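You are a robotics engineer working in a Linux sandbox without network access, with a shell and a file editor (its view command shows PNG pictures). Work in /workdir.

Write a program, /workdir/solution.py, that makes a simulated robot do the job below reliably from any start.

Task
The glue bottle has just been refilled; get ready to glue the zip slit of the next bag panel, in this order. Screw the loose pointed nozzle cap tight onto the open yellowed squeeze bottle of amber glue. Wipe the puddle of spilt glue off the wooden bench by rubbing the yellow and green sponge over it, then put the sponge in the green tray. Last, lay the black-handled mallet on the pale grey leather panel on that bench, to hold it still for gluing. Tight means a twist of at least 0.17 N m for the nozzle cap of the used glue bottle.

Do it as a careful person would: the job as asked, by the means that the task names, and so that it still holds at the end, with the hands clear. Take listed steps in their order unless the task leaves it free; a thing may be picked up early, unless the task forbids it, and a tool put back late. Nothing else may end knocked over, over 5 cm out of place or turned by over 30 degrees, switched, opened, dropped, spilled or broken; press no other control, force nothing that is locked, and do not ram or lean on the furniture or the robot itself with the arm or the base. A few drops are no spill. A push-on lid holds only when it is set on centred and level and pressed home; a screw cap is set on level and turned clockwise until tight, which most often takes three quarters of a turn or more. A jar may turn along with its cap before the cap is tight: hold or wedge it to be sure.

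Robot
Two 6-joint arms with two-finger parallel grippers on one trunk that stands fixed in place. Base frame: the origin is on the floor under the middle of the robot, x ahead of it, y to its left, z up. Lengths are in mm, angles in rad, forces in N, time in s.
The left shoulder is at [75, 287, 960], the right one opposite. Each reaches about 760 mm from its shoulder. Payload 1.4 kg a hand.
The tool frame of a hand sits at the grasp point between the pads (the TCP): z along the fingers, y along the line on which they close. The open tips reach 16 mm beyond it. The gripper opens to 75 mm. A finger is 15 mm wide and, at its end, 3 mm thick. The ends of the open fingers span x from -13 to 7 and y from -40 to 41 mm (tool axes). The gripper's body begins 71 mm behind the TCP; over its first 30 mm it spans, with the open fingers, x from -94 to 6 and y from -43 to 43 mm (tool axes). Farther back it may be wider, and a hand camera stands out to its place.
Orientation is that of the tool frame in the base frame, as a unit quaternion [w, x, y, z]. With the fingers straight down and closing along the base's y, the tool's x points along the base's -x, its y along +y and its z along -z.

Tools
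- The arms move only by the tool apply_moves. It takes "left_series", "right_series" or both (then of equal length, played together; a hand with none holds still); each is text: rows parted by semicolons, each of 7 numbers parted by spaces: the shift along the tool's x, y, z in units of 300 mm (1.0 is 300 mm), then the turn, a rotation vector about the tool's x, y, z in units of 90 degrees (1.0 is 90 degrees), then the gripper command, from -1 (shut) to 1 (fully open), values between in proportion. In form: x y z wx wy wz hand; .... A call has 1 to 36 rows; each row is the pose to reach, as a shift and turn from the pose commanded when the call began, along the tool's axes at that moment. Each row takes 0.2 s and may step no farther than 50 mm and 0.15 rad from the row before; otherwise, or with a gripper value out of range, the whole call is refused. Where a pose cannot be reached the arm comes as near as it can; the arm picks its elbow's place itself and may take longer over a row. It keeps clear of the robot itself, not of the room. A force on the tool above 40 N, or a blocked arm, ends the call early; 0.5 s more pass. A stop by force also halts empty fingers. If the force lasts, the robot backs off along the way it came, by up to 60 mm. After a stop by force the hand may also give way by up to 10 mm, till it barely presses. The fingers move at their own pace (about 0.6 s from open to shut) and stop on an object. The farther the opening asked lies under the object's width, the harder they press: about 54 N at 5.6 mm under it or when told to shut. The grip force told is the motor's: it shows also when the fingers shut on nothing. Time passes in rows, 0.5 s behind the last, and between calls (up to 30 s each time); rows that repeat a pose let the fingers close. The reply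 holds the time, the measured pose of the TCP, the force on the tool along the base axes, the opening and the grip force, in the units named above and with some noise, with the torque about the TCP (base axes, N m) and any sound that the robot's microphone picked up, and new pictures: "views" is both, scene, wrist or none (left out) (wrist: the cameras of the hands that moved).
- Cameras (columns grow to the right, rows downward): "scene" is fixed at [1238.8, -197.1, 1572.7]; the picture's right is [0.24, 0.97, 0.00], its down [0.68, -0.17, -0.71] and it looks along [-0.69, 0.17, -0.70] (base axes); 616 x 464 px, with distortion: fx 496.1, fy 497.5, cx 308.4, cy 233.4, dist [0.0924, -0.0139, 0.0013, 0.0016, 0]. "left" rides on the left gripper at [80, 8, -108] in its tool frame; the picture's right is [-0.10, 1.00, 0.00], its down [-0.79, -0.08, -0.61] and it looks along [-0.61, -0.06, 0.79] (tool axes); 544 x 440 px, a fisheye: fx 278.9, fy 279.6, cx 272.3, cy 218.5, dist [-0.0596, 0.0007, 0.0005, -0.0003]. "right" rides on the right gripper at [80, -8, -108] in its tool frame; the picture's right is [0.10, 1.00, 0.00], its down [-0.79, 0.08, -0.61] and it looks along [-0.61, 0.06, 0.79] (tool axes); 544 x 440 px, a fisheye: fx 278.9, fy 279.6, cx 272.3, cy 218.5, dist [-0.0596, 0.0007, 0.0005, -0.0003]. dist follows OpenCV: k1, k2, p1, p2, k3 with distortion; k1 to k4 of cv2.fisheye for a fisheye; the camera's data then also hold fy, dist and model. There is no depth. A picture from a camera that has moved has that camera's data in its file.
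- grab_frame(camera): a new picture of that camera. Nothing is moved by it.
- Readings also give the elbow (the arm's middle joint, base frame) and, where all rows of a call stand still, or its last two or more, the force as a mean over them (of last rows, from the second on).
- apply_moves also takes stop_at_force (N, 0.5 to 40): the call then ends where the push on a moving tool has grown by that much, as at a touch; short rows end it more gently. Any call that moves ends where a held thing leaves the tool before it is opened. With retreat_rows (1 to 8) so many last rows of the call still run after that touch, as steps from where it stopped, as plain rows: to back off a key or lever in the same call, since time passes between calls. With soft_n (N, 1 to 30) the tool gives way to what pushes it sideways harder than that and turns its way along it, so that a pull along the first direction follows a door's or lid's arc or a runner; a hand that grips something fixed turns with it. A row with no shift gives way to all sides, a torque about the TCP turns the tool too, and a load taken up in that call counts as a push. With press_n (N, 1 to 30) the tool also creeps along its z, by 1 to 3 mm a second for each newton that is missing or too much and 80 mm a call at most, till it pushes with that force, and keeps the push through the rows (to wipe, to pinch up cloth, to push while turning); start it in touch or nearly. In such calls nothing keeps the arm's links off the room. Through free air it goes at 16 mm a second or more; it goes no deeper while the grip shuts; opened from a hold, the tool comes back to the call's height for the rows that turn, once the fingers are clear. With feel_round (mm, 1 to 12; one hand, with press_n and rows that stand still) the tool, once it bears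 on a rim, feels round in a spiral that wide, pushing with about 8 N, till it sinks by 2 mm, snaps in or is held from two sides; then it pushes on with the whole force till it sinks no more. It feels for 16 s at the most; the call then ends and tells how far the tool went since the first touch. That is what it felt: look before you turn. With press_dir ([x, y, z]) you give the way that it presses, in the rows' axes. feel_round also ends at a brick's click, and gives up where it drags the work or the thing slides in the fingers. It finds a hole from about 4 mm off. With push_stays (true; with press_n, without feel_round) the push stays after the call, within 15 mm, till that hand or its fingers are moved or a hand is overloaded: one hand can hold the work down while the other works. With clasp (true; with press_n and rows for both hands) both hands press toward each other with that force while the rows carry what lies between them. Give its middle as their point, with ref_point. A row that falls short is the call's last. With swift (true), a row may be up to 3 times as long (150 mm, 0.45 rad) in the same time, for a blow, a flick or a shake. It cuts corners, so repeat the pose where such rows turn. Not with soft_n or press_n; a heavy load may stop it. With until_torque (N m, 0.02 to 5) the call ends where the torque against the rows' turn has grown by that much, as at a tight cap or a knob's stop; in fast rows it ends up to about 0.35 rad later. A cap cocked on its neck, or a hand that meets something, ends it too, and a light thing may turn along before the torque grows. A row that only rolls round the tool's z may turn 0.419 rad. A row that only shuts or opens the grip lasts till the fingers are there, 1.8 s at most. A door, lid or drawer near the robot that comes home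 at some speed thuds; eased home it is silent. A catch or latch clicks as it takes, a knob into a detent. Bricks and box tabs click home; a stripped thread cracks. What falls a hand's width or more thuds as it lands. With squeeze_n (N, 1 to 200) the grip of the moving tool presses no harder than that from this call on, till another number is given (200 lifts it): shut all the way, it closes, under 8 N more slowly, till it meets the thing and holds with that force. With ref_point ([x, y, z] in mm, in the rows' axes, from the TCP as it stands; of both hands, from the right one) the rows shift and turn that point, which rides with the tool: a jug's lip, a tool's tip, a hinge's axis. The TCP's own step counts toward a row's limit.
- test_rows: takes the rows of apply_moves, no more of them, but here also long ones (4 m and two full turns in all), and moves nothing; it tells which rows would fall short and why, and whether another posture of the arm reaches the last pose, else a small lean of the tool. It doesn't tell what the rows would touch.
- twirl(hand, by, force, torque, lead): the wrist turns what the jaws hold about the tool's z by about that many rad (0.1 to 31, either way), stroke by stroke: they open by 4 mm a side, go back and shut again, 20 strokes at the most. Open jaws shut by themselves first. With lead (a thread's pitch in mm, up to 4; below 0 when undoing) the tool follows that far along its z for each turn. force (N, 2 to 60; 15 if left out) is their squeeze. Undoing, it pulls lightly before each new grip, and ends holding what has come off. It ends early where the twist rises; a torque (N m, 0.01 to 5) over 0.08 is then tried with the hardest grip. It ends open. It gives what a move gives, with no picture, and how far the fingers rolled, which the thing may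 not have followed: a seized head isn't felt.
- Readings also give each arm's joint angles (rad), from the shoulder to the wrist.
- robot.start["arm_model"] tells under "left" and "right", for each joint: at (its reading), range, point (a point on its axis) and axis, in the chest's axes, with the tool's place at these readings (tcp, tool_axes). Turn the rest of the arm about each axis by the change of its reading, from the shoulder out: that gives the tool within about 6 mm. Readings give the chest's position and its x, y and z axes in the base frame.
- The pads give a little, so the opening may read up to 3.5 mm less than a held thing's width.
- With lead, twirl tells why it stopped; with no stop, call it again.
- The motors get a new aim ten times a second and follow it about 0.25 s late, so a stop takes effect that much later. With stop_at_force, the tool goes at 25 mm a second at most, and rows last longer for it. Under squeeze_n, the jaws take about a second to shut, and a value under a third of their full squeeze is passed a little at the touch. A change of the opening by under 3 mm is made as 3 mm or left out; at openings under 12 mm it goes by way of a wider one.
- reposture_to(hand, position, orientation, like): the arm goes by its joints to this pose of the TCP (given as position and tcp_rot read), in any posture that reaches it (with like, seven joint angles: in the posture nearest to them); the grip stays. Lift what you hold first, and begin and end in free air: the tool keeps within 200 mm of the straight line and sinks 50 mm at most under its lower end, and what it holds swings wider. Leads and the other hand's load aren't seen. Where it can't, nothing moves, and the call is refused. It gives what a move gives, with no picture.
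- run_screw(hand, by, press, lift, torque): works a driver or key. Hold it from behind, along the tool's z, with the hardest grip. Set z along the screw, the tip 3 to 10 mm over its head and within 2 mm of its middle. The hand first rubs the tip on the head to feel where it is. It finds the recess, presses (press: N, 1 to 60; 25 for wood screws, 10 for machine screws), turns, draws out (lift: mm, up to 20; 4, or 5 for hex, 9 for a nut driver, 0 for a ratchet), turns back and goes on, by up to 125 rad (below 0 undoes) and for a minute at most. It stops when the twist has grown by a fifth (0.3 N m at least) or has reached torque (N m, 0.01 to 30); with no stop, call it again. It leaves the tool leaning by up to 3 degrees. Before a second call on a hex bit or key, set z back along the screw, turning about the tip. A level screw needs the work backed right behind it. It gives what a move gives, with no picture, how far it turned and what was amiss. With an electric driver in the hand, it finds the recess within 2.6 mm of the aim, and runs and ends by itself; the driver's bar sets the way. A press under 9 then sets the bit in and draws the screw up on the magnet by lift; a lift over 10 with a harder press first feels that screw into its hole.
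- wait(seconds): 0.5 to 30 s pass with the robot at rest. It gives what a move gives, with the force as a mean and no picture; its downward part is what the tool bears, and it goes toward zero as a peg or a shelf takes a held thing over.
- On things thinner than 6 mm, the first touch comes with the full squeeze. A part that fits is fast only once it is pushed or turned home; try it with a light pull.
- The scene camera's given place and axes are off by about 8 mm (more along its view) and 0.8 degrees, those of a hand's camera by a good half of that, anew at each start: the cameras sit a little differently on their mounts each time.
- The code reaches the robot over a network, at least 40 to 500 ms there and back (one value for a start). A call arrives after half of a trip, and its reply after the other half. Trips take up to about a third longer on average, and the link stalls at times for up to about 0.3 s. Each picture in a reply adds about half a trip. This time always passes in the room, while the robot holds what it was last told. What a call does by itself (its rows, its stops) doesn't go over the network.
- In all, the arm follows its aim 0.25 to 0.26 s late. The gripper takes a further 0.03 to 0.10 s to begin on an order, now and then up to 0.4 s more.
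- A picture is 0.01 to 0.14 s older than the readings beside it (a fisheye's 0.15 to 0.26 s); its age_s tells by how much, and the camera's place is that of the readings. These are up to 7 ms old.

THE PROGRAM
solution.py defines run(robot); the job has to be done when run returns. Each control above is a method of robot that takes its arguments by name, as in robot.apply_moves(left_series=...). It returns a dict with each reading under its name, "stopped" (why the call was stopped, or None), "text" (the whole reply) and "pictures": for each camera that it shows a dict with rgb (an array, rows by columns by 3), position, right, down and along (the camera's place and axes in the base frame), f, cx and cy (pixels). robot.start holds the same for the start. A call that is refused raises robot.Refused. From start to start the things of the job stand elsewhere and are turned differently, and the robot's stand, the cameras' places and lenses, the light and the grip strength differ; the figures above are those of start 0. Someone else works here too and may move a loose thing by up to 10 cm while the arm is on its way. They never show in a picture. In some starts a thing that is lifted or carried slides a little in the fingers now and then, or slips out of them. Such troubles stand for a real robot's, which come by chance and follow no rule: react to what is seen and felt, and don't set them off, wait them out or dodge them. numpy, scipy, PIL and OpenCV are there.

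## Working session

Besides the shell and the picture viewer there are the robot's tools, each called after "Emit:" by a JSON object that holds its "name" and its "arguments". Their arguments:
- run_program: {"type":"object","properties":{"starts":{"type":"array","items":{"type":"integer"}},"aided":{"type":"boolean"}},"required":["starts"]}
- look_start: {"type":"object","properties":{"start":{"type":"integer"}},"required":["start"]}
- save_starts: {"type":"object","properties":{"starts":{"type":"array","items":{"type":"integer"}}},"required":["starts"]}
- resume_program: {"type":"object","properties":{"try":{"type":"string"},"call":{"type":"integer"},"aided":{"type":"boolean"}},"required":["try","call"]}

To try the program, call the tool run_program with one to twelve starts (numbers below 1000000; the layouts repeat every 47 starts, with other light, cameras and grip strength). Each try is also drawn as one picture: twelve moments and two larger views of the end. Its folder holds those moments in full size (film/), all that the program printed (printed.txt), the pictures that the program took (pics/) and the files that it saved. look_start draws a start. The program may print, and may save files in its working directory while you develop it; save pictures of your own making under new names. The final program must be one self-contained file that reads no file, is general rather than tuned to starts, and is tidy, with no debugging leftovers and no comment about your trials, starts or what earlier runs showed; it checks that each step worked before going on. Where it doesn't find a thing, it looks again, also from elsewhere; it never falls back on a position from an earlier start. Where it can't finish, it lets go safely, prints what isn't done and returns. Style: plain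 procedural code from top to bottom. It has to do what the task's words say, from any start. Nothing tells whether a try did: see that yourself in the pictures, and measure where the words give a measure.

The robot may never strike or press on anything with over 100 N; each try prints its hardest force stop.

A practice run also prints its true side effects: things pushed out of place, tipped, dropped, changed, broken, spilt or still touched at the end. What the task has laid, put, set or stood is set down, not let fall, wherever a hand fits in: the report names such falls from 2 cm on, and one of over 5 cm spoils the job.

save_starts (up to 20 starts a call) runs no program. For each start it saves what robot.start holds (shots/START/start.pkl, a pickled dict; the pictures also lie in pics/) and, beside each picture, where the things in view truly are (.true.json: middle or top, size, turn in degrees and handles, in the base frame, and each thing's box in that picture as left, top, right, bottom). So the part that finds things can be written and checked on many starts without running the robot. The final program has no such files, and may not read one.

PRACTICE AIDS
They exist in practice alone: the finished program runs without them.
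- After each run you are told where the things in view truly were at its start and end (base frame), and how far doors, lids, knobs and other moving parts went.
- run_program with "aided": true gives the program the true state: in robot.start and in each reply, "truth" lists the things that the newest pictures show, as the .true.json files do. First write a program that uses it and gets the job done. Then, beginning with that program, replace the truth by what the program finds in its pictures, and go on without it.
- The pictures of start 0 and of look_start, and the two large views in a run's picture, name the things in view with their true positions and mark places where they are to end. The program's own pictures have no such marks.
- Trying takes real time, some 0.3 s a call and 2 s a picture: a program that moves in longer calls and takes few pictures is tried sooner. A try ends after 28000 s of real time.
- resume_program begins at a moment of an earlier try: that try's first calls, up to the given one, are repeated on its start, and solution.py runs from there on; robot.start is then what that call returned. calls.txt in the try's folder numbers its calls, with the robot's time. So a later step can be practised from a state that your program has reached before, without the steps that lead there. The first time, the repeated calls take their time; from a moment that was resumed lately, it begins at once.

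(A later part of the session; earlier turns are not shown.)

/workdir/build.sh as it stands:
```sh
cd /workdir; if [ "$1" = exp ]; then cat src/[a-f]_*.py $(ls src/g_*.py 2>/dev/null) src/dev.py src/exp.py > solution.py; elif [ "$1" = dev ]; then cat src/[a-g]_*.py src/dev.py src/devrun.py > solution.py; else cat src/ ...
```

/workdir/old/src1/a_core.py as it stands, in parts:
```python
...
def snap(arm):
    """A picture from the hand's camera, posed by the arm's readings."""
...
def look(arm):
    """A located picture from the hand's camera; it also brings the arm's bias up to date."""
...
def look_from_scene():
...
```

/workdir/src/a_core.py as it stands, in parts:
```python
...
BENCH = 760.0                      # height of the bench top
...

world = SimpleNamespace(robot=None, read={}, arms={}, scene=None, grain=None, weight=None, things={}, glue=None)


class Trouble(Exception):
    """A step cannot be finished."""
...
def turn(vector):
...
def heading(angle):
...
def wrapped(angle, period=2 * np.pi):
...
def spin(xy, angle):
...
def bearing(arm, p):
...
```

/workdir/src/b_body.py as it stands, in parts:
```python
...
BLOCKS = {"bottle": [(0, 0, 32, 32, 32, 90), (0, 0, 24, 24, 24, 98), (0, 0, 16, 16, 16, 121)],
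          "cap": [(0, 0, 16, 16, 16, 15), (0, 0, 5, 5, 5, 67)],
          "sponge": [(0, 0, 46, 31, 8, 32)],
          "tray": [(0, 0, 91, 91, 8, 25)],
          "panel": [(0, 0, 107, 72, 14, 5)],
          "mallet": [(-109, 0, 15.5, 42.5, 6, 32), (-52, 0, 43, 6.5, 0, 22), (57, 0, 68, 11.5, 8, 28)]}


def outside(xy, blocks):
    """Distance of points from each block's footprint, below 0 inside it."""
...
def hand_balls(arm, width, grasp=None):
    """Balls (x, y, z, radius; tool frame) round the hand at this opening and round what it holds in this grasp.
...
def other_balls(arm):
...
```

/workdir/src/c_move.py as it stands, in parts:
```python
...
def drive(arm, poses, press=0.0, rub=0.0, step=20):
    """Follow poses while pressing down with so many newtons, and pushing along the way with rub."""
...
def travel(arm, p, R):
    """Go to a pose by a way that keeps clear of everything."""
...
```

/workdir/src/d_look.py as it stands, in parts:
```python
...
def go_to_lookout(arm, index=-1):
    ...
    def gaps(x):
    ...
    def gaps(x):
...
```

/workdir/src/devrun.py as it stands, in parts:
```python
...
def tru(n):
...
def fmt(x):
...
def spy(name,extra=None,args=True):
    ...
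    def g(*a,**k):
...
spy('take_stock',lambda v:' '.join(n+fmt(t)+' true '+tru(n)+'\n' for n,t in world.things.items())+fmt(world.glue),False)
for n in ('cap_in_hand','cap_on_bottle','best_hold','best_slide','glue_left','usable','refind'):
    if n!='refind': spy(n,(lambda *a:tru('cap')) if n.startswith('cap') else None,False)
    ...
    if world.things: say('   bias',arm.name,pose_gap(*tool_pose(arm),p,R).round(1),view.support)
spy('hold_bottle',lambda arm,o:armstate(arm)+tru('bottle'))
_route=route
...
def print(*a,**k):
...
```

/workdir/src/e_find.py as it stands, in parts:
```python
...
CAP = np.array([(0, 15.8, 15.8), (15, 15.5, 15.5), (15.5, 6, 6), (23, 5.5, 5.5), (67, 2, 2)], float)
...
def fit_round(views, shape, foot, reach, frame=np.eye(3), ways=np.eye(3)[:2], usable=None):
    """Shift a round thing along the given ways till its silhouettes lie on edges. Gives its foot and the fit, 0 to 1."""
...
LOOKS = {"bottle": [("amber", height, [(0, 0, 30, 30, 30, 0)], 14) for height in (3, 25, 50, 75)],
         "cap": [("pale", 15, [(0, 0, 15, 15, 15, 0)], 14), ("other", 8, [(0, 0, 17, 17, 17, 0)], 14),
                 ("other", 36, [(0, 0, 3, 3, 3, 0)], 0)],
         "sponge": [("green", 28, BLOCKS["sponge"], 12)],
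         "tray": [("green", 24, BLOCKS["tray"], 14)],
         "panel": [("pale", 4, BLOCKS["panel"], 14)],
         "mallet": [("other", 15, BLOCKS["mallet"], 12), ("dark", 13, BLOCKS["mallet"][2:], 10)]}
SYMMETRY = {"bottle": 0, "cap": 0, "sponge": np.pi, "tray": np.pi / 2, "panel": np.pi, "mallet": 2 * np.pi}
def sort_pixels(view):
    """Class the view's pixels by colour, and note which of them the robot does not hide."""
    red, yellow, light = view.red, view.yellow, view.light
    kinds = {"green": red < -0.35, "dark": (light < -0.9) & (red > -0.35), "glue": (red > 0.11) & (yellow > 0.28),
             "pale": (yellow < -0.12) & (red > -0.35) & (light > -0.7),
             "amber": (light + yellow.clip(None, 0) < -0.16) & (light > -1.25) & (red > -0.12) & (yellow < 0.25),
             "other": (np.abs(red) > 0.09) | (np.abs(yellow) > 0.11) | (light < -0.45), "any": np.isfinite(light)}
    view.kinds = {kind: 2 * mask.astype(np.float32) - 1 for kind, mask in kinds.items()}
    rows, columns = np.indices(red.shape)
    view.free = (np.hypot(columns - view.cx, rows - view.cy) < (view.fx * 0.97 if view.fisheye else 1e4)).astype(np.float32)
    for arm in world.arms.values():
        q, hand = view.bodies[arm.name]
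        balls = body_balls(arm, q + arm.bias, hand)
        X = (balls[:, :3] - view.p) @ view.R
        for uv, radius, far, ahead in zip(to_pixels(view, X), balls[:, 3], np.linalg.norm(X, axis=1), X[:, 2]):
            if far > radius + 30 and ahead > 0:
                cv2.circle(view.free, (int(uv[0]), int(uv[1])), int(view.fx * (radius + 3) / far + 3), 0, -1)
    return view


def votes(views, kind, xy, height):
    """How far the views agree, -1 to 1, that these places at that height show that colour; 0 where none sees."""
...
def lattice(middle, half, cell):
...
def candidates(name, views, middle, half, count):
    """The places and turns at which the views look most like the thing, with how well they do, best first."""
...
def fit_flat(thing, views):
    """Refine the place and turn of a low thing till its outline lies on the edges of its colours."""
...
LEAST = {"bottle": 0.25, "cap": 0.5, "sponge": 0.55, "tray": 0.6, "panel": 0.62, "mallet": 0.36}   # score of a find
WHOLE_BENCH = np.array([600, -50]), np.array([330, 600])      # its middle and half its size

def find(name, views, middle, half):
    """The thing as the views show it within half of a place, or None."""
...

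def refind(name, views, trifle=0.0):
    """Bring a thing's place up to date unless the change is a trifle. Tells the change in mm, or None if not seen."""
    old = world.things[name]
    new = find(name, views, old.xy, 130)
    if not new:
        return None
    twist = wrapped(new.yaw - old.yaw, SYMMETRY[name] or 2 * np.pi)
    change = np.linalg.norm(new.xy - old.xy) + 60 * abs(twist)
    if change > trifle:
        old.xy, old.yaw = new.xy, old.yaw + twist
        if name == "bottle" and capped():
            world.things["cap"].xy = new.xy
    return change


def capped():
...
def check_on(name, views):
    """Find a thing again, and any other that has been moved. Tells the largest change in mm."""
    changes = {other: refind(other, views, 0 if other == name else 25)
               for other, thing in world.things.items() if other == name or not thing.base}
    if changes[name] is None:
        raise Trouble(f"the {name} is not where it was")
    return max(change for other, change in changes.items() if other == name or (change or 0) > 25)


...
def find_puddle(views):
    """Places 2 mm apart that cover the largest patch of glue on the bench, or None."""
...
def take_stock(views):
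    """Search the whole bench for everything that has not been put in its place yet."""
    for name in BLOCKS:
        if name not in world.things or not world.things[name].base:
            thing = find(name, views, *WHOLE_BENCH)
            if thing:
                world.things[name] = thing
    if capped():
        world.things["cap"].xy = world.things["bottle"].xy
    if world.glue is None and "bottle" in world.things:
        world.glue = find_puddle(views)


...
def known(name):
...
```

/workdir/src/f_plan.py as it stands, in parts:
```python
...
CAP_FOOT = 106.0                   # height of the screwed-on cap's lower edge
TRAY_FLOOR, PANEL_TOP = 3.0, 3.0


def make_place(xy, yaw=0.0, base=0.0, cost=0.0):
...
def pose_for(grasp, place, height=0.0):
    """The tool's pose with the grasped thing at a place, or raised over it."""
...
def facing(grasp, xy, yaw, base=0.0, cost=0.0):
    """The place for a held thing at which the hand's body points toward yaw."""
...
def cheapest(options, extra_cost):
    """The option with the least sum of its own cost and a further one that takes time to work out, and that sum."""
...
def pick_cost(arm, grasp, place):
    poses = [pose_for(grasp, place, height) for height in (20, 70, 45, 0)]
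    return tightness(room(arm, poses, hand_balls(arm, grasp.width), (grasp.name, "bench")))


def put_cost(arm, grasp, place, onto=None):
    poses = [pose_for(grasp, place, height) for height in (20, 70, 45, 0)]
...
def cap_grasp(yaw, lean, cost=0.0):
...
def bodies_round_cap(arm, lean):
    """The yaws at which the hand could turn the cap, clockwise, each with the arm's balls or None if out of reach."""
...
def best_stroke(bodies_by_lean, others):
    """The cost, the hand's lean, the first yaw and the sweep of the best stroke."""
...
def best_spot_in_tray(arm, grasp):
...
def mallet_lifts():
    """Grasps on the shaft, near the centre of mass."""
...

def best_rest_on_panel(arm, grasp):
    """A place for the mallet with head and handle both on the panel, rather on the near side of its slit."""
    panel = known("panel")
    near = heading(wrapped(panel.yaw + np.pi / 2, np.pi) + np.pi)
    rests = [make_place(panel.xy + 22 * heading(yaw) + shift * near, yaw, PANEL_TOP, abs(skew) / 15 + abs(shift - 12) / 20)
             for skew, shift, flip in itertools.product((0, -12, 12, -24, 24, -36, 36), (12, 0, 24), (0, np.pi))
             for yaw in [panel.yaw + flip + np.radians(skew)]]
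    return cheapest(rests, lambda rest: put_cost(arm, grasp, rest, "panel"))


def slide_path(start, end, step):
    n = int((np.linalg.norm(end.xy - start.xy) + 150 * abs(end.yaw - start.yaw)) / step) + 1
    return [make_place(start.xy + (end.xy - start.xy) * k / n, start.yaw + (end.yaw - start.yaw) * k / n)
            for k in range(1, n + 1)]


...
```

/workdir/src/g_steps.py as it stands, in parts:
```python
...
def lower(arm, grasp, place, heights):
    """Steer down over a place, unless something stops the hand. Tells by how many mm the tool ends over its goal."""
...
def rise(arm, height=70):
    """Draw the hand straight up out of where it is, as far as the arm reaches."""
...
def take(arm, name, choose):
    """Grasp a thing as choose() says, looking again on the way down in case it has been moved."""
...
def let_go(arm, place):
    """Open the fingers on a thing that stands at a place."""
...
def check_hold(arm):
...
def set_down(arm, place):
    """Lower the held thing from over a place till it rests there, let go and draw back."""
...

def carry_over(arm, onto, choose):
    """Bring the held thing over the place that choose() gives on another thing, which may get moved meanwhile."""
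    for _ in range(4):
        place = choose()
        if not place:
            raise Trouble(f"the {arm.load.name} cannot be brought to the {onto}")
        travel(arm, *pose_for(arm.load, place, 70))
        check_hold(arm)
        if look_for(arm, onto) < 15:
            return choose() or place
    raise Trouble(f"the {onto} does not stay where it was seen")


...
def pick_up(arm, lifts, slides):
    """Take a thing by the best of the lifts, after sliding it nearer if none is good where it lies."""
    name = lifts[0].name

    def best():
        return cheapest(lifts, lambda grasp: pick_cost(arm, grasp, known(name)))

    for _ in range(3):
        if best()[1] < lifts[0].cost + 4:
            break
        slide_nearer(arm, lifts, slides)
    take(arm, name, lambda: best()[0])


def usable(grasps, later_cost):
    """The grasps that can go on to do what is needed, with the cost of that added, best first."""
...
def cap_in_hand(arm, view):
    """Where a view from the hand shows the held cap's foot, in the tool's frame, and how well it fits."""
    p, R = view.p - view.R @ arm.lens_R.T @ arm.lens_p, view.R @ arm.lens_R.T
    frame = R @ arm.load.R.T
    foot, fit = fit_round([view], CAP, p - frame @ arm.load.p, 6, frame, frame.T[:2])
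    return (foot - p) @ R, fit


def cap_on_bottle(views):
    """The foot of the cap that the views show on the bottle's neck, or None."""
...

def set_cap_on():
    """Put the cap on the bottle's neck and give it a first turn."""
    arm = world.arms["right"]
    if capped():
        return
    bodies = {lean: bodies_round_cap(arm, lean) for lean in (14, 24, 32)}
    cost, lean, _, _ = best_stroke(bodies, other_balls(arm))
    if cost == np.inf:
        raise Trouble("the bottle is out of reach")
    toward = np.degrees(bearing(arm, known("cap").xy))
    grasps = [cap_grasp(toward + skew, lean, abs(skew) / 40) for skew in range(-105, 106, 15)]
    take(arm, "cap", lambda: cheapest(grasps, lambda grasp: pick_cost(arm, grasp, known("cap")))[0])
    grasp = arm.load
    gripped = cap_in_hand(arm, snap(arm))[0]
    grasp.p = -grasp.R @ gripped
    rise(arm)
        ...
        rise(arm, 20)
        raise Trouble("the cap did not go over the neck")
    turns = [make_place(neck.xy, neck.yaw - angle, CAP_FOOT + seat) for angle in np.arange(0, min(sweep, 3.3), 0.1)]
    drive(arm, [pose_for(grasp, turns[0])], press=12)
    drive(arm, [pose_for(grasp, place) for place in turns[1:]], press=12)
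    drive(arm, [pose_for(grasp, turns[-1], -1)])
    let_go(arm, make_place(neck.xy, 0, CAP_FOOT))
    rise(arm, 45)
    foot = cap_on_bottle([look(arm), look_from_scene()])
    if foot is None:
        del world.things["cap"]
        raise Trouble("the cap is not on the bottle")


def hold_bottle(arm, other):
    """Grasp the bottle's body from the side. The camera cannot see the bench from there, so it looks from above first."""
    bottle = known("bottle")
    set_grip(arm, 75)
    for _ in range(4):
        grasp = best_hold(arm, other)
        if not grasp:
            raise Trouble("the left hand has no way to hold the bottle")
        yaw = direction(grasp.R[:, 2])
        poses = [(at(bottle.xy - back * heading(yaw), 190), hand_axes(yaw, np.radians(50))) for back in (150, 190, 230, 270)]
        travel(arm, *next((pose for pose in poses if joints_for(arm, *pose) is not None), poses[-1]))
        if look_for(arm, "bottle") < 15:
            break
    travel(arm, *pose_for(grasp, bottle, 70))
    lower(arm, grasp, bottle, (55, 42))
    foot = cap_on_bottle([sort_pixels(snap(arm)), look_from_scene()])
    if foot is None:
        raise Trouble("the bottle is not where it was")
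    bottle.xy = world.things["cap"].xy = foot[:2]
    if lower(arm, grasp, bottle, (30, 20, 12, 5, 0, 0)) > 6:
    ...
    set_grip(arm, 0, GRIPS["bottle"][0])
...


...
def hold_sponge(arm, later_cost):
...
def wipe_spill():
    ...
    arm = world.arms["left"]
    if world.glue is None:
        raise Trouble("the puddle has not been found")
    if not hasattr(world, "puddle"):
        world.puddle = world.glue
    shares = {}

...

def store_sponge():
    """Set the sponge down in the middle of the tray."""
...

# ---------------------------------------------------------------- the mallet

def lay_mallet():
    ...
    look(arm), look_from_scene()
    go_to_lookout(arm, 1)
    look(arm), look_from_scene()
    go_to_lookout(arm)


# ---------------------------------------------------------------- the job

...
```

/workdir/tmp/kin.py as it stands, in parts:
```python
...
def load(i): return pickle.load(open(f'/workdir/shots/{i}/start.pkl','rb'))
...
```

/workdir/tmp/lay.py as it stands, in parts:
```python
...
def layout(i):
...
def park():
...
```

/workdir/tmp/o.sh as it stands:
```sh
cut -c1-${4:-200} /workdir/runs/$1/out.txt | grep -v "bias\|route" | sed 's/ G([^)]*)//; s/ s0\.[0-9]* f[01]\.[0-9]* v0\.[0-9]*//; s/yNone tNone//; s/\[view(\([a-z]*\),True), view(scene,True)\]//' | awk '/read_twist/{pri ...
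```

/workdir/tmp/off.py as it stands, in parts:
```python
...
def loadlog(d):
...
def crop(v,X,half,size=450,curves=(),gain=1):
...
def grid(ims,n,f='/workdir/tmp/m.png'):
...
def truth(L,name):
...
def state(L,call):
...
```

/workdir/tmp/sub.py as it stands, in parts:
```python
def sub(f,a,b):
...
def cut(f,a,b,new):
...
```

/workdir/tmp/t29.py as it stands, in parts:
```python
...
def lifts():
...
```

View /workdir/start0/pics/000_scene.png

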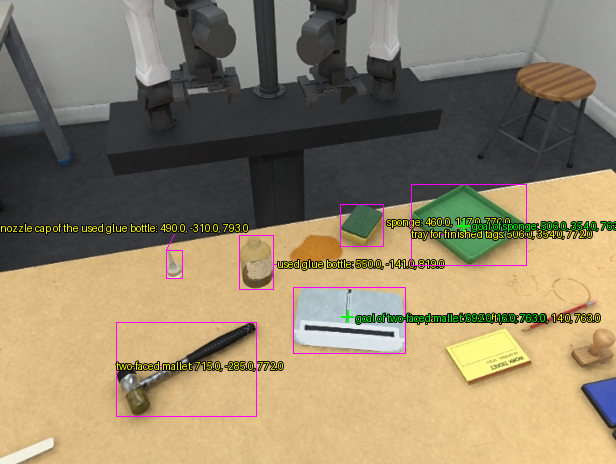

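```bash
cd /workdir && cat > tmp/t38.py <<'E'
exec(open('/workdir/tmp/off.py').read())
ims=[]
for d in ('024_start3','025_start4','025_start27'):
    L=loadlog(d); V=L['V']; state(L,len(L['calls']))
    t={x['name'][:4]:x for c in L['calls'][-40:] for x in c[2].get('truth',[]) if 'centre' in x}
    k=[i for i,v in enumerate(V) if v.name=='left'][-1]
    ims+=[crop(V[k],t['spon']['centre'],170,300),crop(V[k+1],t['spon']['centre'],70,300)]
    ims+=[crop(V[-4],t['two-']['centre'],230,300),crop(V[-2],t['two-']['centre'],130,300),crop(V[-1],t['two-']['centre'],90,300)]
grid(ims,5)
E
python tmp/t38.py
```

```text
(no output)
```

View /workdir/tmp/m.png

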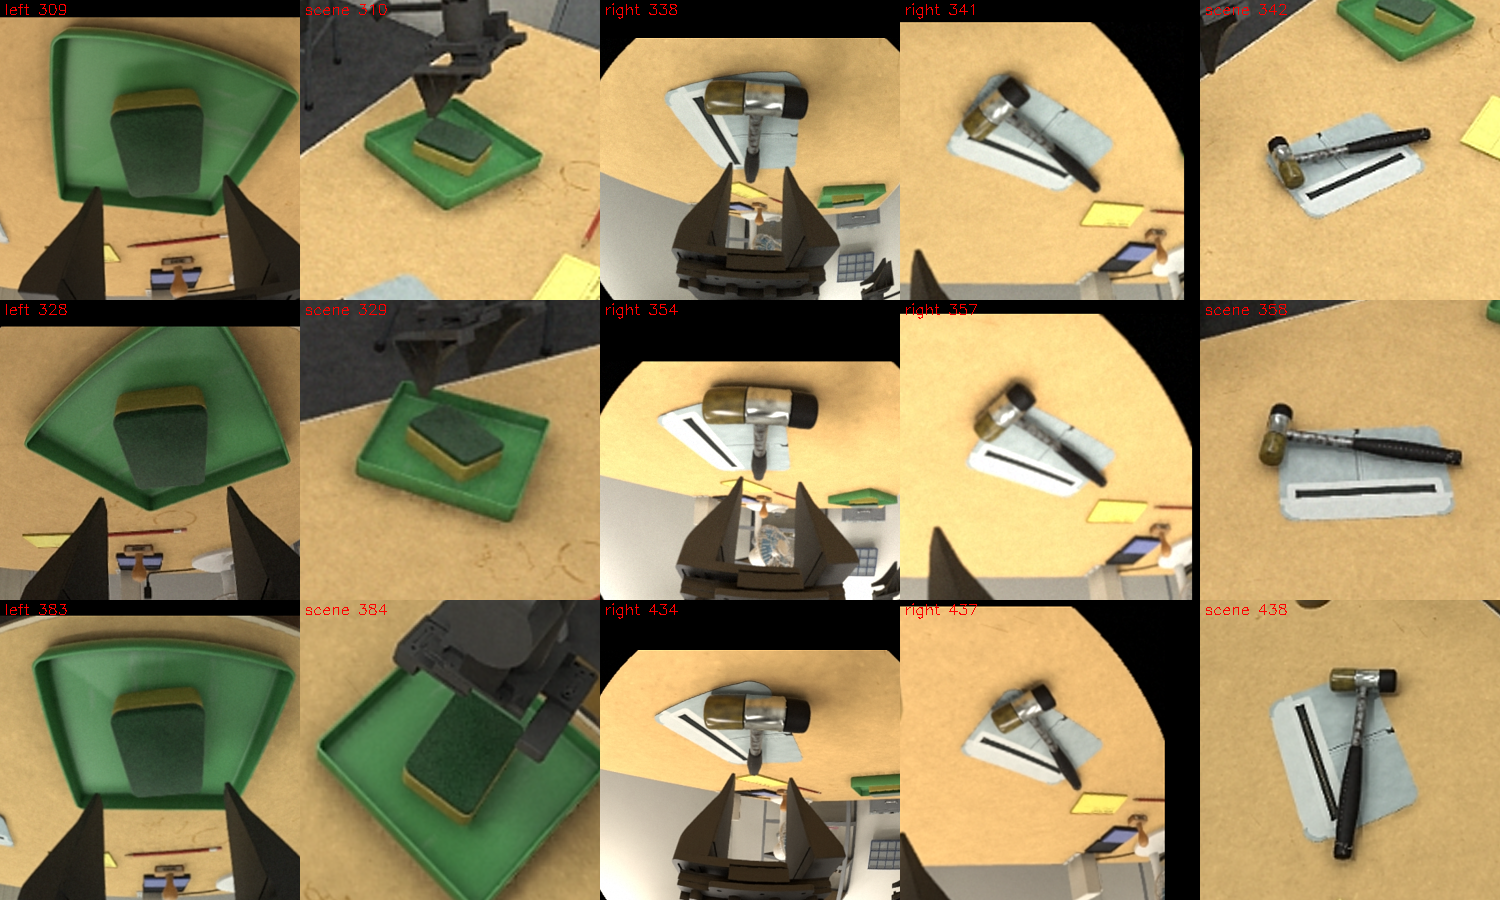

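```bash
cd /workdir && cat > tmp/t39.py <<'E'
exec(open('/workdir/tmp/off.py').read())
BLOCKS['m2']=BLOCKS['mallet']; LOOKS['m2']=[('solid',15,BLOCKS['mallet'],12),('dark',13,BLOCKS['mallet'][2:],10)]; SYMMETRY['m2']=2*np.pi
BLOCKS['m3']=BLOCKS['mallet']; LOOKS['m3']=[('solid',15,BLOCKS['mallet'][:1],12),('solid',13,BLOCKS['mallet'][1:2],10),('dark',13,BLOCKS['mallet'][2:],10)]; SYMMETRY['m3']=2*np.pi
BLOCKS['m4']=BLOCKS['mallet']; LOOKS['m4']=[('solid',15,BLOCKS['mallet'][:1],12),('dark',13,BLOCKS['mallet'][2:],10)]; SYMMETRY['m4']=2*np.pi
def prep(v):
    sort_pixels(v); v.kinds['solid']=2*((v.kinds['other']>0)&~((v.kinds['pale']>0)&(v.light>-0.5))).astype(np.float32)-1
    v.kinds['foam']=2*((v.red>-0.25)&(v.yellow>0.1)).astype(np.float32)-1
def show(n,vs,xy,half,yaw):
    C=candidates(n,vs,np.array(xy[:2]),half,2); c=C[0]; fit_flat(c,vs); print('  ',n,(c.xy-xy[:2]).round(0),'%4.0f'%np.degrees(wrapped(c.yaw-np.radians(yaw))),'%.2f %.2f'%(c.score,C[1].score),end=' |')
for d in ('024_start3','025_start4','025_start27'):
    L=loadlog(d); V=L['V']; state(L,len(L['calls']))
    t={x['name'][:4]:x for c in L['calls'][-40:] for x in c[2].get('truth',[]) if 'centre' in x}
    for v in V[2:]: prep(v)
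    print(d)
    for vs in (V[-4:-2],V[-2:],V[-1:]):
        for n in ('mallet','m2','m3','m4'): show(n,vs,t['two-']['centre'],130,t['two-']['yaw']-90)
        print()
    for n in ('mallet','m2','m3','m4'): show(n,V[3:9],truth(L,'two')['centre'],130,truth(L,'two')['yaw']-90)
    print('survey')
    for n in ('mallet','m2','m3','m4'): show(n,V[3:9],t['top ']['centre'],40,0)
    print('empty panel')
    k=[i for i,v in enumerate(V) if v.name=='left'][-1]
    xy=spin(lattice(0,66,2.),np.radians(t['tray']['yaw']))+t['tray']['centre'][:2]
    print([(v.name,v.call,4*int((votes([v],'foam',xy,14)>0.3).sum())) for v in V[k-2:k+2]+V[-1:]])
E
python tmp/t39.py
```

```text
024_start3
   mallet [ 2. 11.]   -1 0.48 0.48 |   m2 [-4. -0.]   -0 0.62 0.58 |   m3 [-5. -1.]   -0 0.51 0.39 |   m4 [-5. -1.]   -0 0.52 0.45 |
   mallet [-1.  9.]   -1 0.48 0.47 |   m2 [-1. 10.]   -1 0.61 0.57 |   m3 [-6.  0.]   -1 0.47 0.29 |   m4 [-6.  0.]   -1 0.55 0.45 |
   mallet [0. 7.]   -1 0.49 0.49 |   m2 [3. 5.]    2 0.67 0.59 |   m3 [4. 4.]    2 0.57 0.30 |   m4 [-0.  7.]   -2 0.61 0.45 |
   mallet [3. 4.]    3 0.50 0.38 |   m2 [-1.  7.]   -0 0.49 0.38 |   m3 [-3.  6.]    0 0.42 0.24 |   m4 [-8. 11.]   -2 0.46 0.29 |survey
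   mallet [ 36. -22.] -110 0.12 0.11 |   m2 [  4. -33.]   70 0.11 0.11 |   m3 [26. 35.]   70 0.16 0.15 |   m4 [ -5. -34.]   73 0.04 0.04 |empty panel
[('left', 300, 768), ('scene', 301, 248), ('left', 309, 848), ('scene', 310, 2632), ('scene', 342, 2584)]
025_start4
   mallet [-4. 16.]   -0 0.47 0.43 |   m2 [-4. 15.]    0 0.59 0.54 |   m3 [ 4. 29.]   -0 0.43 0.37 |   m4 [ 3. 30.]   -1 0.44 0.42 |
   mallet [-6. 18.]   -1 0.47 0.43 |   m2 [-6. 19.]   -1 0.58 0.54 |   m3 [-5. 19.]   -1 0.38 0.30 |   m4 [-5. 19.]   -1 0.44 0.41 |
   mallet [-4. 17.]   -1 0.57 0.44 |   m2 [ 1. 14.]    3 0.65 0.56 |   m3 [ 1. 14.]    3 0.56 0.30 |   m4 [-4. 17.]   -1 0.64 0.42 |
   mallet [ 5. 17.]    5 0.49 0.37 |   m2 [ 1. 19.]    1 0.48 0.37 |   m3 [ 1. 19.]    1 0.38 0.25 |   m4 [-6. 24.]   -1 0.44 0.29 |survey
   mallet [22. 10.]   76 0.11 0.11 |   m2 [-10.  -0.] -102 0.08 0.07 |   m3 [ 2. 38.]   71 0.13 0.13 |   m4 [ 7. 37.]   75 0.03 0.02 |empty panel
[('left', 319, 1808), ('scene', 320, 260), ('left', 328, 1096), ('scene', 329, 2592), ('scene', 358, 2536)]
025_start27
   mallet [78. 99.] -178 0.49 0.46 |   m2 [ 2. 14.]    1 0.61 0.59 |   m3 [12. 26.]    1 0.43 0.41 |   m4 [-15.  -5.]    1 0.52 0.49 |
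   mallet [77. 99.] -178 0.52 0.50 |   m2 [ 4. 17.]    1 0.68 0.62 |   m3 [ 5. 18.]    1 0.51 0.36 |   m4 [-9.  1.]    1 0.55 0.52 |
   mallet [-2.  9.]    2 0.52 0.52 |   m2 [ 5. 18.]    1 0.70 0.64 |   m3 [ 6. 20.]    1 0.52 0.35 |   m4 [ 6. 19.]    1 0.64 0.54 |
   mallet [11.  7.]   -1 0.55 0.44 |   m2 [ 7. 20.]    1 0.54 0.46 |   m3 [-2. 21.]    6 0.44 0.27 |   m4 [ 1. 21.]    4 0.53 0.35 |survey
   mallet [ 35. -20.] -110 0.12 0.11 |   m2 [13. -1.] -103 0.09 0.09 |   m3 [24. 38.]   72 0.14 0.14 |   m4 [30. 34.]   68 0.03 0.03 |empty panel
[('left', 374, 1360), ('scene', 375, 272), ('left', 383, 836), ('scene', 384, 468), ('scene', 438, 480)]
```

```bash
cd /workdir && grep -n "cap_in_hand\|slid\|shut_on" runs/025_start*/out.txt runs/024_start3/out.txt | cut -c1-220 | sed 's/G([^)]*)//' ; cat > tmp/t40.py <<'E'
import pickle,sys,numpy as np
L=pickle.load(open(f'/workdir/runs/{sys.argv[1]}/log.pkl','rb'))
t=0; from collections import Counter; C=Counter(); N=Counter(); rows=0; gaps=[]
for i,(n,k,o) in enumerate(L['calls']):
    if 'time_s' not in o: N[n]+=1; continue
    dt=o['time_s']-t; t=o['time_s']
    r=len((k.get('left_series') or k.get('right_series') or '').split(';')) if n=='apply_moves' else 0
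    rows+=r; N[n]+=1; C[n]+=dt
    if dt-0.2*r>2.5: gaps.append((i+1,round(dt-0.2*r,1)))
print(N,C,rows,gaps,sum(g[1] for g in gaps))
E
python tmp/t40.py 025_start4; python tmp/t40.py 024_start3; tail -1 runs/025_start4/out.txt runs/024_start3/out.txt
```

```text
runs/025_start0/out.txt:25:[27] shut_on right  -> None tcp[ 492.  -308.7   18.8] op30.6 F[-2.7, -0.1, 1.6] [490, -309, 794] y-90.0 t0 
runs/025_start0/out.txt:26:[28] cap_in_hand  -> [[-1.   0.3 21.7], 0.5386086] [490, -309, 794] y-90.0 t0 
runs/025_start0/out.txt:59:[70] shut_on right  -> None tcp[ 488.4 -306.6   18.7] op30.6 F[-1.8, -0.1, 1.2] [486, -307, 794] y-90.0 t1 
runs/025_start0/out.txt:60:[71] cap_in_hand  -> [[-0.2  0.4 21.4], 0.51637346] [486, -307, 794] y-90.0 t1 
runs/025_start0/out.txt:93:[113] shut_on right  -> None tcp[ 483.8 -305.1   20. ] op30.4 F[-0.3, -0.6, 1.7] [480, -307, 793] y-90.0 t0 
runs/025_start0/out.txt:94:[114] cap_in_hand  -> [[ 2.8  0.1 20.1], 0.5497712] [480, -307, 793] y-90.0 t0 
runs/025_start10/out.txt:29:[31] shut_on right  -> None tcp[ 483.2 -306.5   17.2] op30.1 F[1.1, -0.2, -0.3] [490, -310, 794] y-90.0 t0 
runs/025_start10/out.txt:30:[32] cap_in_hand  -> [[-3.2  0.5 20.6], 0.622125] [490, -310, 794] y-90.0 t0 
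runs/025_start10/out.txt:69:[82] shut_on right  -> None tcp[ 478.  -306.4   18.5] op30.1 F[-1.4, 1.1, 1.2] [485, -308, 794] y-91.0 t0 
runs/025_start10/out.txt:70:[83] cap_in_hand  -> [[-2.4  0.3 20.4], 0.6870103] [485, -308, 794] y-91.0 t0 
runs/025_start10/out.txt:77:[91] cap_in_hand  -> [[-2.5  0.4 20.4], 0.64101535] [548, -225, 922] y-6.0 t1 
runs/025_start2/out.txt:26:[27] shut_on right  -> None tcp[ 491.4 -307.6   21.1] op30.2 F[-1.2, 0.2, 0.3] [490, -310, 794] y-90.0 t0 
runs/025_start2/out.txt:27:[28] cap_in_hand  -> [[ 2.9  0.1 19.1], 0.68272734] [490, -310, 794] y-90.0 t0 
runs/025_start2/out.txt:60:[70] shut_on right  -> None tcp[ 487.5 -306.7   19.1] op30.2 F[-0.7, 0.0, -0.2] [490, -309, 794] y-90.0 t0 
runs/025_start2/out.txt:61:[71] cap_in_hand  -> [[-2.3  0.1 20.4], 0.63320714] [490, -309, 794] y-90.0 t0 
runs/025_start2/out.txt:94:[113] shut_on right  -> None tcp[ 485.1 -308.7   18.5] op30.2 F[-3.3, 0.0, 1.7] [486, -309, 794] y-90.0 t0 
runs/025_start2/out.txt:95:[114] cap_in_hand  -> [[-1.2  0.2 20.1], 0.65010667] [486, -309, 794] y-90.0 t0 
runs/025_start2/out.txt:128:[156] shut_on right  -> None tcp[ 481.9 -305.9   19.5] op30.2 F[0.8, -0.4, -0.8] [483, -308, 794] y-90.0 t0 
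runs/025_start2/out.txt:129:[157] cap_in_hand  -> [[-0.5  0.2 19.9], 0.6591424] [483, -308, 794] y-90.0 t0 
runs/025_start2/out.txt:162:[199] shut_on right  -> None tcp[ 478.9 -305.7   19.4] op30.2 F[3.6, -0.4, 0.2] [481, -308, 794] y-90.0 t0 
runs/025_start2/out.txt:163:[200] cap_in_hand  -> [[-2.8  0.  20.5], 0.63430566] [481, -308, 794] y-90.0 t0 
runs/025_start27/out.txt:27:[27] shut_on right  -> None tcp[ 489.7 -302.9   19.6] op30.6 F[-3.4, -0.5, 1.3] [490, -308, 794] y-90.0 t1 
runs/025_start27/out.txt:28:[28] cap_in_hand  -> [[ 1.5  0.4 20.6], 0.5062613] [490, -308, 794] y-90.0 t1 
runs/025_start27/out.txt:35:[36] cap_in_hand  -> [[ 1.   0.4 20.9], 0.5152857] [574, -217, 923] y-30.0 t0 
runs/025_start27/out.txt:162:[342] shut_on left  -> None tcp[509.9 218.5  26.6] op35.6 F[-2.4, 0.5, 1.6] [513, 205, 777] yNone tNone 
runs/025_start27/out.txt:180:[385] best_slide  -> P([ 660.6 -517. ] 289 b0)  2.6s
runs/025_start27/out.txt:188:[400] shut_on right  -> None tcp[ 633.9 -407.2   20. ] op30.6 F[-4.8, 1.1, -0.3] [648, -523, 773] y0.0 t2 
runs/025_start27/out.txt:199:[421] shut_on right  -> None tcp[ 632.1 -454.    19.6] op13.3 F[-1.7, -0.5, 0.3] [646, -521, 772] y22.0 t2 
runs/025_start4/out.txt:27:[27] shut_on right  -> None tcp[ 495.1 -347.7   20. ] op30.3 F[2.6, -0.3, -0.8] [492, -360, 794] y-90.0 t1 
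runs/025_start4/out.txt:28:[28] cap_in_hand  -> [[ 0.   0.1 19.8], 0.683864] [492, -360, 794] y-90.0 t1 
runs/025_start4/out.txt:35:[35] cap_in_hand  -> [[-0.2  0.1 19.9], 0.6470482] [437, -208, 925] y32.0 t0 
runs/025_start4/out.txt:111:[249] best_slide  -> P([597.6 158.9] 35 b0)  4.5s
runs/025_start4/out.txt:119:[264] shut_on left  -> None tcp[598.5 151.4  39. ] op27.8 F[0.9, -1.2, -0.6] [612, 142, 779] yNone tNone 
runs/025_start4/out.txt:130:[285] shut_on left  -> None tcp[598.2 154.8  28.6] op34.0 F[6.4, -2.5, 2.4] [610, 145, 777] yNone tNone 
runs/025_start4/out.txt:155:[345] shut_on right  -> None tcp[ 651.8 -357.5   18.9] op13.3 F[1.8, -0.7, -0.1] [685, -332, 772] y138.0 t2 
runs/025_start5/out.txt:27:[27] shut_on right  -> None tcp[ 445.6 -296.1   19. ] op30.4 F[-0.5, 1.1, 1.2] [440, -309, 794] y-90.0 t0 
runs/025_start5/out.txt:28:[28] cap_in_hand  -> [[-2.5  0.6 20.4], 0.6141764] [440, -309, 794] y-90.0 t0 
runs/025_start5/out.txt:35:[36] cap_in_hand  -> [[-5.4  0.7 21.2], 0.58200896] [452, -115, 930] y45.0 t1 
runs/025_start5/out.txt:36:the cap has slid in the fingers, or the bottle has moved; trying again
runs/025_start5/out.txt:68:[78] shut_on right  -> None tcp[ 438.9 -296.6   19.6] op30.0 F[-2.8, 0.5, 1.4] [434, -308, 794] y-80.0 t0 
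runs/025_start5/out.txt:69:[79] cap_in_hand  -> [[-2.2  0.5 20.3], 0.63796216] [434, -308, 794] y-80.0 t0 
runs/025_start5/out.txt:76:[87] cap_in_hand  -> [[-2.9  0.6 20.5], 0.6131989] [452, -114, 927] y47.0 t0 
runs/024_start3/out.txt:27:[27] shut_on right  -> None tcp[ 439.5 -356.    18.8] op30.2 F[-0.7, 0.3, 2.0] [441, -359, 794] y-89.0 t1 
runs/024_start3/out.txt:28:[28] cap_in_hand  -> [[-1.8  0.6 20.3], 0.6119096] [441, -359, 794] y-89.0 t1 
runs/024_start3/out.txt:35:[35] cap_in_hand  -> [[-2.   0.3 20.3], 0.5862163] [402, -236, 924] y32.0 t1 
runs/024_start3/out.txt:119:[266] shut_on left  -> None tcp[442.5 113.3  26.9] op35.6 F[-1.6, 0.4, 2.4] [452, 107, 777] yNone tNone 
runs/024_start3/out.txt:144:[326] shut_on right  -> None tcp[ 645.7 -320.4   21.5] op13.7 F[-5.4, 1.2, 0.1] [689, -289, 773] y127.0 t2 
Counter({'apply_moves': 257, 'wait': 52, 'grab_frame': 50}) Counter({'apply_moves': 585.8000000000002, 'wait': 70.89999999999986}) 1371 [(13, 11.4), (17, 3.5), (21, 3.4), (33, 3.4), (56, 3.3), (247, 2.7), (250, 7.3), (254, 3.9), (258, 3.6), (264, 5.0), (271, 4.5), (275, 3.8), (279, 3.5), (285, 4.5), (318, 2.7), (321, 3.7), (331, 3.1), (335, 2.9), (339, 3.4), (350, 3.1), (359, 2.7)] 85.4
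Counter({'apply_moves': 246, 'wait': 53, 'grab_frame': 44}) Counter({'apply_moves': 499.59999999999997, 'wait': 64.29999999999998}) 1284 [(13, 10.9), (17, 3.4), (21, 3.7), (33, 2.8), (56, 3.7), (256, 3.0), (260, 2.8), (266, 3.9), (302, 3.0), (316, 3.1), (320, 3.1), (331, 2.9)] 46.3tail: option used in invalid context -- 1
```

```bash
cd /workdir && mkdir -p old/src3 && cp src/*.py old/src3/ && cat tmp/sub.py && cat > tmp/e1.py <<'E'
exec(open('/workdir/tmp/sub.py').read())
sub('e_find.py','''"mallet": [("other", 15, BLOCKS["mallet"], 12),''','''"mallet": [("solid", 15, BLOCKS["mallet"], 12),''')
sub('e_find.py','''(light < -0.45), "any": np.isfinite(light)}
''','''(light < -0.45), "any": np.isfinite(light),
             "foam": (red > -0.25) & (yellow > 0.1)}
    kinds["solid"] = kinds["other"] & ~(kinds["pale"] & (light > -0.5))
''')
sub('e_find.py','''WHOLE_BENCH = np''','''TRAY_FLOOR, PANEL_TOP = 3.0, 3.0
WHOLE_BENCH = np''')
sub('f_plan.py','''TRAY_FLOOR, PANEL_TOP = 3.0, 3.0
''','')
sub('e_find.py','''def refind(name''','''def beyond(name, xy):
    """How far these places lie outside a flat thing, below 0 if they lie over it."""
    return outside(spin(xy - known(name).xy, -known(name).yaw), BLOCKS[name])[..., 0]


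def refind(name''')
sub('e_find.py','''for other, thing in world.things.items() if other == name or not thing.base}''',
 '''for other in world.things if other != "cap" or not capped()}''')
sub('e_find.py','''    """Search the whole bench for everything that has not been put in its place yet."""
    for name in BLOCKS:
        if name not in world.things or not world.things[name].base:
            thing = find(name, views, *WHOLE_BENCH)
            if thing:
                world.things[name] = thing
    if capped():
        world.things["cap"].xy = world.things["bottle"].xy
    if world.glue is None and "bottle" in world.things:
        world.glue = find_puddle(views)
''','''    """Search the whole bench for everything."""
    for name in BLOCKS:
        thing = find(name, views, *WHOLE_BENCH) if name != "cap" or not capped() else None
        if thing:
            world.things[name] = thing
            if name in ("sponge", "mallet") and "panel" in world.things and beyond("panel", thing.xy) < 40:
                thing.base = PANEL_TOP
    if capped():
        world.things["cap"].xy = world.things["bottle"].xy
    if world.puddle is None and "bottle" in world.things:
        world.puddle = world.glue = find_puddle(views)
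''')
sub('b_body.py','''          "sponge": [(0, 0, 46, 31, 8, 32)],
          "tray": [(0, 0, 91, 91, 8, 25)],
          "panel": [(0, 0, 107, 72, 14, 5)],
''','''          "tray": [(0, 0, 91, 91, 8, 25)],
          "panel": [(0, 0, 107, 72, 14, 5)],
          "sponge": [(0, 0, 46, 31, 8, 32)],
''')
sub('a_core.py','things={}, glue=None)','things={},\n                        puddle=None, glue=None)')
sub('f_plan.py','''hand_balls(arm, grasp.width), (grasp.name, "bench")))


def put_cost''','''hand_balls(arm, grasp.width), (grasp.name, "bench") + ("panel",) * (place.base > 0)))


def put_cost''')
cut('f_plan.py','def best_rest_on_panel','def slide_path','''def overhang(mallet):
    """How far the ends of the mallet's head or the middle of its grip lie outside the panel."""
    return beyond("panel", mallet.xy + spin([(-109, -40), (-109, 40), (50, 0)], mallet.yaw)).max()


def best_rest_on_panel(arm, grasp):
    """A place for the mallet with head and handle both on the panel, rather on the near side of its slit."""
    panel = known("panel")
    near = heading(wrapped(panel.yaw + np.pi / 2, np.pi) + np.pi)
    rests = [make_place(panel.xy + 30 * heading(yaw) + shift * near, yaw, PANEL_TOP, abs(skew) / 12 + abs(shift - 10) / 20)
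             for skew, shift, flip in itertools.product(range(-32, 33, 8), range(-20, 41, 10), (0, np.pi))
             for yaw in [panel.yaw + flip + np.radians(skew)]]
    return cheapest([rest for rest in rests if overhang(rest) < -8], lambda rest: put_cost(arm, grasp, rest, "panel"))


''')
sub('g_steps.py','''        if best()[1] < lifts[0].cost + 4:''','''        if best()[1] < (np.inf if known(name).base else lifts[0].cost + 4):''')
sub('g_steps.py','''    if world.glue is None:
        raise Trouble("the puddle has not been found")
    if not hasattr(world, "puddle"):
        world.puddle = world.glue
''','''    if world.puddle is None:
        raise Trouble("the puddle has not been found")
''')
cut('g_steps.py','def store_sponge','# ---------------------------------------------------------------- the mallet','''def sponge_in_tray(views):
    """Whether any of the views shows the sponge's yellow foam inside the green tray."""
    xy = known("tray").xy + spin(lattice(0, 66, 2.0), known("tray").yaw)
    return any((votes([view], "foam", xy, 14) > 0.3).sum() > 80 for view in views)


def store_sponge():
    """Set the sponge down in the middle of the tray."""
    arm = world.arms["left"]
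    if arm.load or "sponge" in world.things:
        hold_sponge(arm, lambda grasp: best_spot_in_tray(arm, grasp)[1])
        set_down(arm, carry_over(arm, "tray", lambda: best_spot_in_tray(arm, arm.load)[0]))
    views = [look(arm), look_from_scene()]
    go_to_lookout(arm)
    world.things.pop("sponge", None)
    if not sponge_in_tray(views + [look(arm)]):
        raise Trouble("the sponge is not in the tray")


''')
sub('g_steps.py','''    look(arm), look_from_scene()
    go_to_lookout(arm, 1)
    look(arm), look_from_scene()
    go_to_lookout(arm)
''','''    go_to_lookout(arm, 1)
    views = [look(arm), look_from_scene()]
    go_to_lookout(arm)
    if None in (refind("panel", views), refind("mallet", views)) or overhang(known("mallet")) > 5:
        raise Trouble("the mallet does not lie fully on the panel")
''')
cut('g_steps.py','def set_cap_on','def hold_bottle','''def cap_stroke(arm, leans):
    """The hand's lean, its first yaw and the sweep of the best stroke for turning the cap on the bottle."""
    cost, lean, first, sweep = best_stroke({lean: bodies_round_cap(arm, lean) for lean in leans}, other_balls(arm))
    if cost == np.inf:
        raise Trouble("there is no room to turn the cap")
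    return lean, first, sweep


def set_cap_on(arm):
    """Put the cap on the bottle's neck and give it a first turn."""
    lean = cap_stroke(arm, (14, 24, 32))[0]
    toward = np.degrees(bearing(arm, known("cap").xy))
    grasps = [cap_grasp(toward + skew, lean, abs(skew) / 40) for skew in range(-105, 106, 15)]
    take(arm, "cap", lambda: cheapest(grasps, lambda grasp: pick_cost(arm, grasp, known("cap")))[0])
    grasp = arm.load
    gripped = cap_in_hand(arm, snap(arm))
    grasp.p = -grasp.R @ gripped
    rise(arm)

    def neck():
        return facing(grasp, known("bottle").xy, cap_stroke(arm, [lean])[1], CAP_FOOT)

    lower(arm, grasp, carry_over(arm, "bottle", neck, 34), (30, 26))
    view = look(arm)
    if np.linalg.norm(cap_in_hand(arm, view) - gripped) > 2:
        raise Trouble("the cap has slid in the fingers")
    if check_on("bottle", [view]) > 8:
        raise Trouble("the bottle has moved")
    start, sweep = neck(), min(3.3, cap_stroke(arm, [lean])[2])
    seat = lower(arm, grasp, start, (22, 18, 15, 12, 8, 4, 2))
    if seat > 9:
        rise(arm, 20)
        raise Trouble("the cap did not go over the neck")
    turns = [make_place(start.xy, start.yaw - angle, CAP_FOOT + seat) for angle in np.arange(0, sweep, 0.1)]
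    drive(arm, [pose_for(grasp, turns[0])], press=12)
    drive(arm, [pose_for(grasp, place) for place in turns[1:]], press=12)
    drive(arm, [pose_for(grasp, turns[-1], -1)])
    let_go(arm, make_place(start.xy, 0, CAP_FOOT))
    rise(arm, 45)
    find_cap_on_bottle(arm)


''')
sub('g_steps.py','''in the tool's frame, and how well it fits."""''','''in the tool's frame."""''')
sub('g_steps.py','''    foot, fit = fit_round([view], CAP, p - frame @ arm.load.p, 6, frame, frame.T[:2])
    return (foot - p) @ R, fit
''','''    return (fit_round([view], CAP, p - frame @ arm.load.p, 6, frame, frame.T[:2])[0] - p) @ R
''')
sub('g_steps.py','''def cap_stroke(''','''def find_cap_on_bottle(arm):
    """Look from above for the cap on the bottle's neck, and bring both places up to date. Gives the cap's height."""
    foot = cap_on_bottle([look(arm), look_from_scene()])
    if foot is None:
        del world.things["cap"]
        raise Trouble("the cap is not on the bottle")
    known("bottle").xy = known("cap").xy = foot[:2]
    return foot[2] - BENCH


def cap_stroke(''')
sub('g_steps.py','''    set_cap_on()
    go_to_lookout(arm)
    hold_bottle(left, arm)
    bottle = world.things["bottle"]
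    cost, lean, first, sweep = best_stroke({lean: bodies_round_cap(arm, lean) for lean in (0, 8, 15, 32)}, other_balls(arm))
    if cost == np.inf:
        raise Trouble("there is no room to turn the cap")
''','''    if not capped():
        set_cap_on(arm)
    go_to_lookout(arm)
    hold_bottle(left, arm)
    lean, first, sweep = cap_stroke(arm, (0, 8, 15, 32))
''')
sub('g_steps.py','''    foot = cap_on_bottle([look(arm), look_from_scene()])
    if foot is None:
        del world.things["cap"]
        raise Trouble("the cap is not on the bottle")
    bottle.xy = world.things["cap"].xy = foot[:2]
    lower(arm, grasp, make_place(foot[:2], first, CAP_FOOT), (24, 14, 6, 0, 0))
''','''    find_cap_on_bottle(arm)
    lower(arm, grasp, make_place(known("cap").xy, first, CAP_FOOT), (24, 14, 6, 0, 0))
''')
sub('g_steps.py','''    foot = cap_on_bottle([look(arm), look_from_scene()])
    go_to_lookout(arm)
    rise(left)
    go_to_lookout(left, 0)
    if foot is None or foot[2] > BENCH + CAP_FOOT + 4:
''','''    height = find_cap_on_bottle(arm)
    go_to_lookout(arm)
    rise(left)
    go_to_lookout(left, 0)
    if height > CAP_FOOT + 4:
''')
sub('g_steps.py','def carry_over(arm, onto, choose):','def carry_over(arm, onto, choose, height=70):')
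sub('g_steps.py','''        travel(arm, *pose_for(arm.load, place, 70))
        check_hold(arm)
        if look_for''','''        travel(arm, *pose_for(arm.load, place, height))
        check_hold(arm)
        if look_for''')
sub('devrun.py',"for n in ('cap_in_hand','cap_on_bottle',","for n in ('cap_in_hand','cap_on_bottle','sponge_in_tray','cap_stroke',")
sub('devrun.py',"spy('hold_bottle',","spy('lay_mallet',lambda:'overhang %.0f '%overhang(known('mallet'))+fmt(known('mallet'))+fmt(known('panel'))+tru('mallet')+tru('panel'))\nspy('hold_bottle',")
E
python tmp/e1.py && sh build.sh dev && cat > tmp/t41.py <<'E'
exec(open('/workdir/tmp/lay.py').read())
for i in range(47):
    T=layout(i); park(); arm=world.arms['right']; t=time.time()
    try:
        U=usable(mallet_lifts(), lambda g: best_rest_on_panel(arm,g)[1])
        g,c=cheapest(U,lambda g:pick_cost(arm,g,T['mallet']))
        r=best_rest_on_panel(arm,g or U[0])[0]
        print(i,len(U),'%.1f %.1f'%(U[0].cost,c),'slide' if c>=U[0].cost+4 else '',spin(r.xy-T['panel'].xy,-T['panel'].yaw).round(),'%.0f'%np.degrees(wrapped(r.yaw-T['panel'].yaw)),'%.0f'%overhang(r),'%.1fs'%(time.time()-t),flush=True)
    except Trouble as e: print(i,e)
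E
python tmp/t41.py
```

```text
def sub(f,a,b):
    f='/workdir/src/'+f; s=open(f).read(); assert s.count(a)==1,(f,a,s.count(a)); open(f,'w').write(s.replace(a,b))
def cut(f,a,b,new):
    f='/workdir/src/'+f; s=open(f).read(); i=s.index(a); j=s.index(b,i) if b else len(s); open(f,'w').write(s[:i]+new+s[j:])
0 no grasp reaches the place where the thing is needed
1 18 1.2 1.4  [30. 10.] 0 -22 1.8s
2 no grasp reaches the place where the thing is needed
3 13 1.5 3.0  [30. 20.] 0 -12 2.5s
4 1 5.9 7.7  [ 27. -22.] -24 -13 3.1s
5 7 2.0 inf slide [30. 20.] 0 -12 2.7s
6 no grasp reaches the place where the thing is needed
7 8 2.0 3.8  [30. 20.] 0 -12 2.8s
8 13 1.5 inf slide [30. 10.] 0 -22 2.5s
9 8 2.0 inf slide [30. 20.] 0 -12 2.8s
10 no grasp reaches the place where the thing is needed
11 7 2.0 3.8  [30. 20.] 0 -12 2.9s
12 13 1.5 3.0  [30. 20.] 0 -12 2.5s
13 8 2.0 inf slide [30. 20.] 0 -12 2.8s
14 2 3.5 inf slide [30.  6.] -8 -11 3.1s
15 13 1.5 inf slide [30. 10.] 0 -22 2.3s
16 24 0.9 0.9  [30. 10.] 0 -22 1.7s
17 14 1.4 2.5  [30. 10.] 0 -22 2.5s
18 8 2.6 8.7 slide [-29.  48.] 164 -10 3.1s
19 23 0.9 0.9  [30. 10.] 0 -22 1.8s
20 13 1.5 3.0  [30. 20.] 0 -12 2.7s
21 2 3.5 6.1  [30.  6.] -8 -11 3.3s
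22 3 2.0 inf slide [30. 20.] 0 -12 3.4s
23 2 4.4 inf slide [30.  6.] -8 -11 3.4s
24 23 0.9 0.9  [30. 10.] 0 -22 1.6s
25 8 2.0 3.8  [30. 20.] 0 -12 2.8s
26 2 3.5 inf slide [30.  6.] -8 -11 3.0s
27 no grasp reaches the place where the thing is needed
28 no grasp reaches the place where the thing is needed
29 2 3.5 inf slide [30.  6.] -8 -11 3.0s
30 18 1.2 1.4  [30. 10.] 0 -22 2.2s
31 8 2.0 inf slide [30. 20.] 0 -12 2.9s
32 2 3.6 5.4  [30.  6.] -8 -11 3.3s
33 8 2.0 inf slide [30. 20.] 0 -12 3.0s
34 8 2.0 3.8  [30. 20.] 0 -12 2.9s
35 18 1.2 inf slide [30. 10.] 0 -22 2.1s
36 14 1.4 4.9  [30. 20.] 0 -12 2.6s
37 6 2.0 inf slide [30. 20.] 0 -12 3.0s
38 8 2.0 8.7 slide [-29.  48.] 164 -10 3.2s
39 19 1.2 3.0  [-30.  34.] 172 -13 2.2s
40 no grasp reaches the place where the thing is needed
41 18 1.2 3.0  [-30.  34.] 172 -13 2.1s
42 19 1.2 1.4  [30. 10.] 0 -22 2.1s
43 3 3.5 5.3  [30.  6.] -8 -11 3.4s
44 18 1.2 1.4  [30. 10.] 0 -22 2.2s
45 19 1.2 1.4  [30. 10.] 0 -22 2.0s
46 no grasp reaches the place where the thing is needed
```

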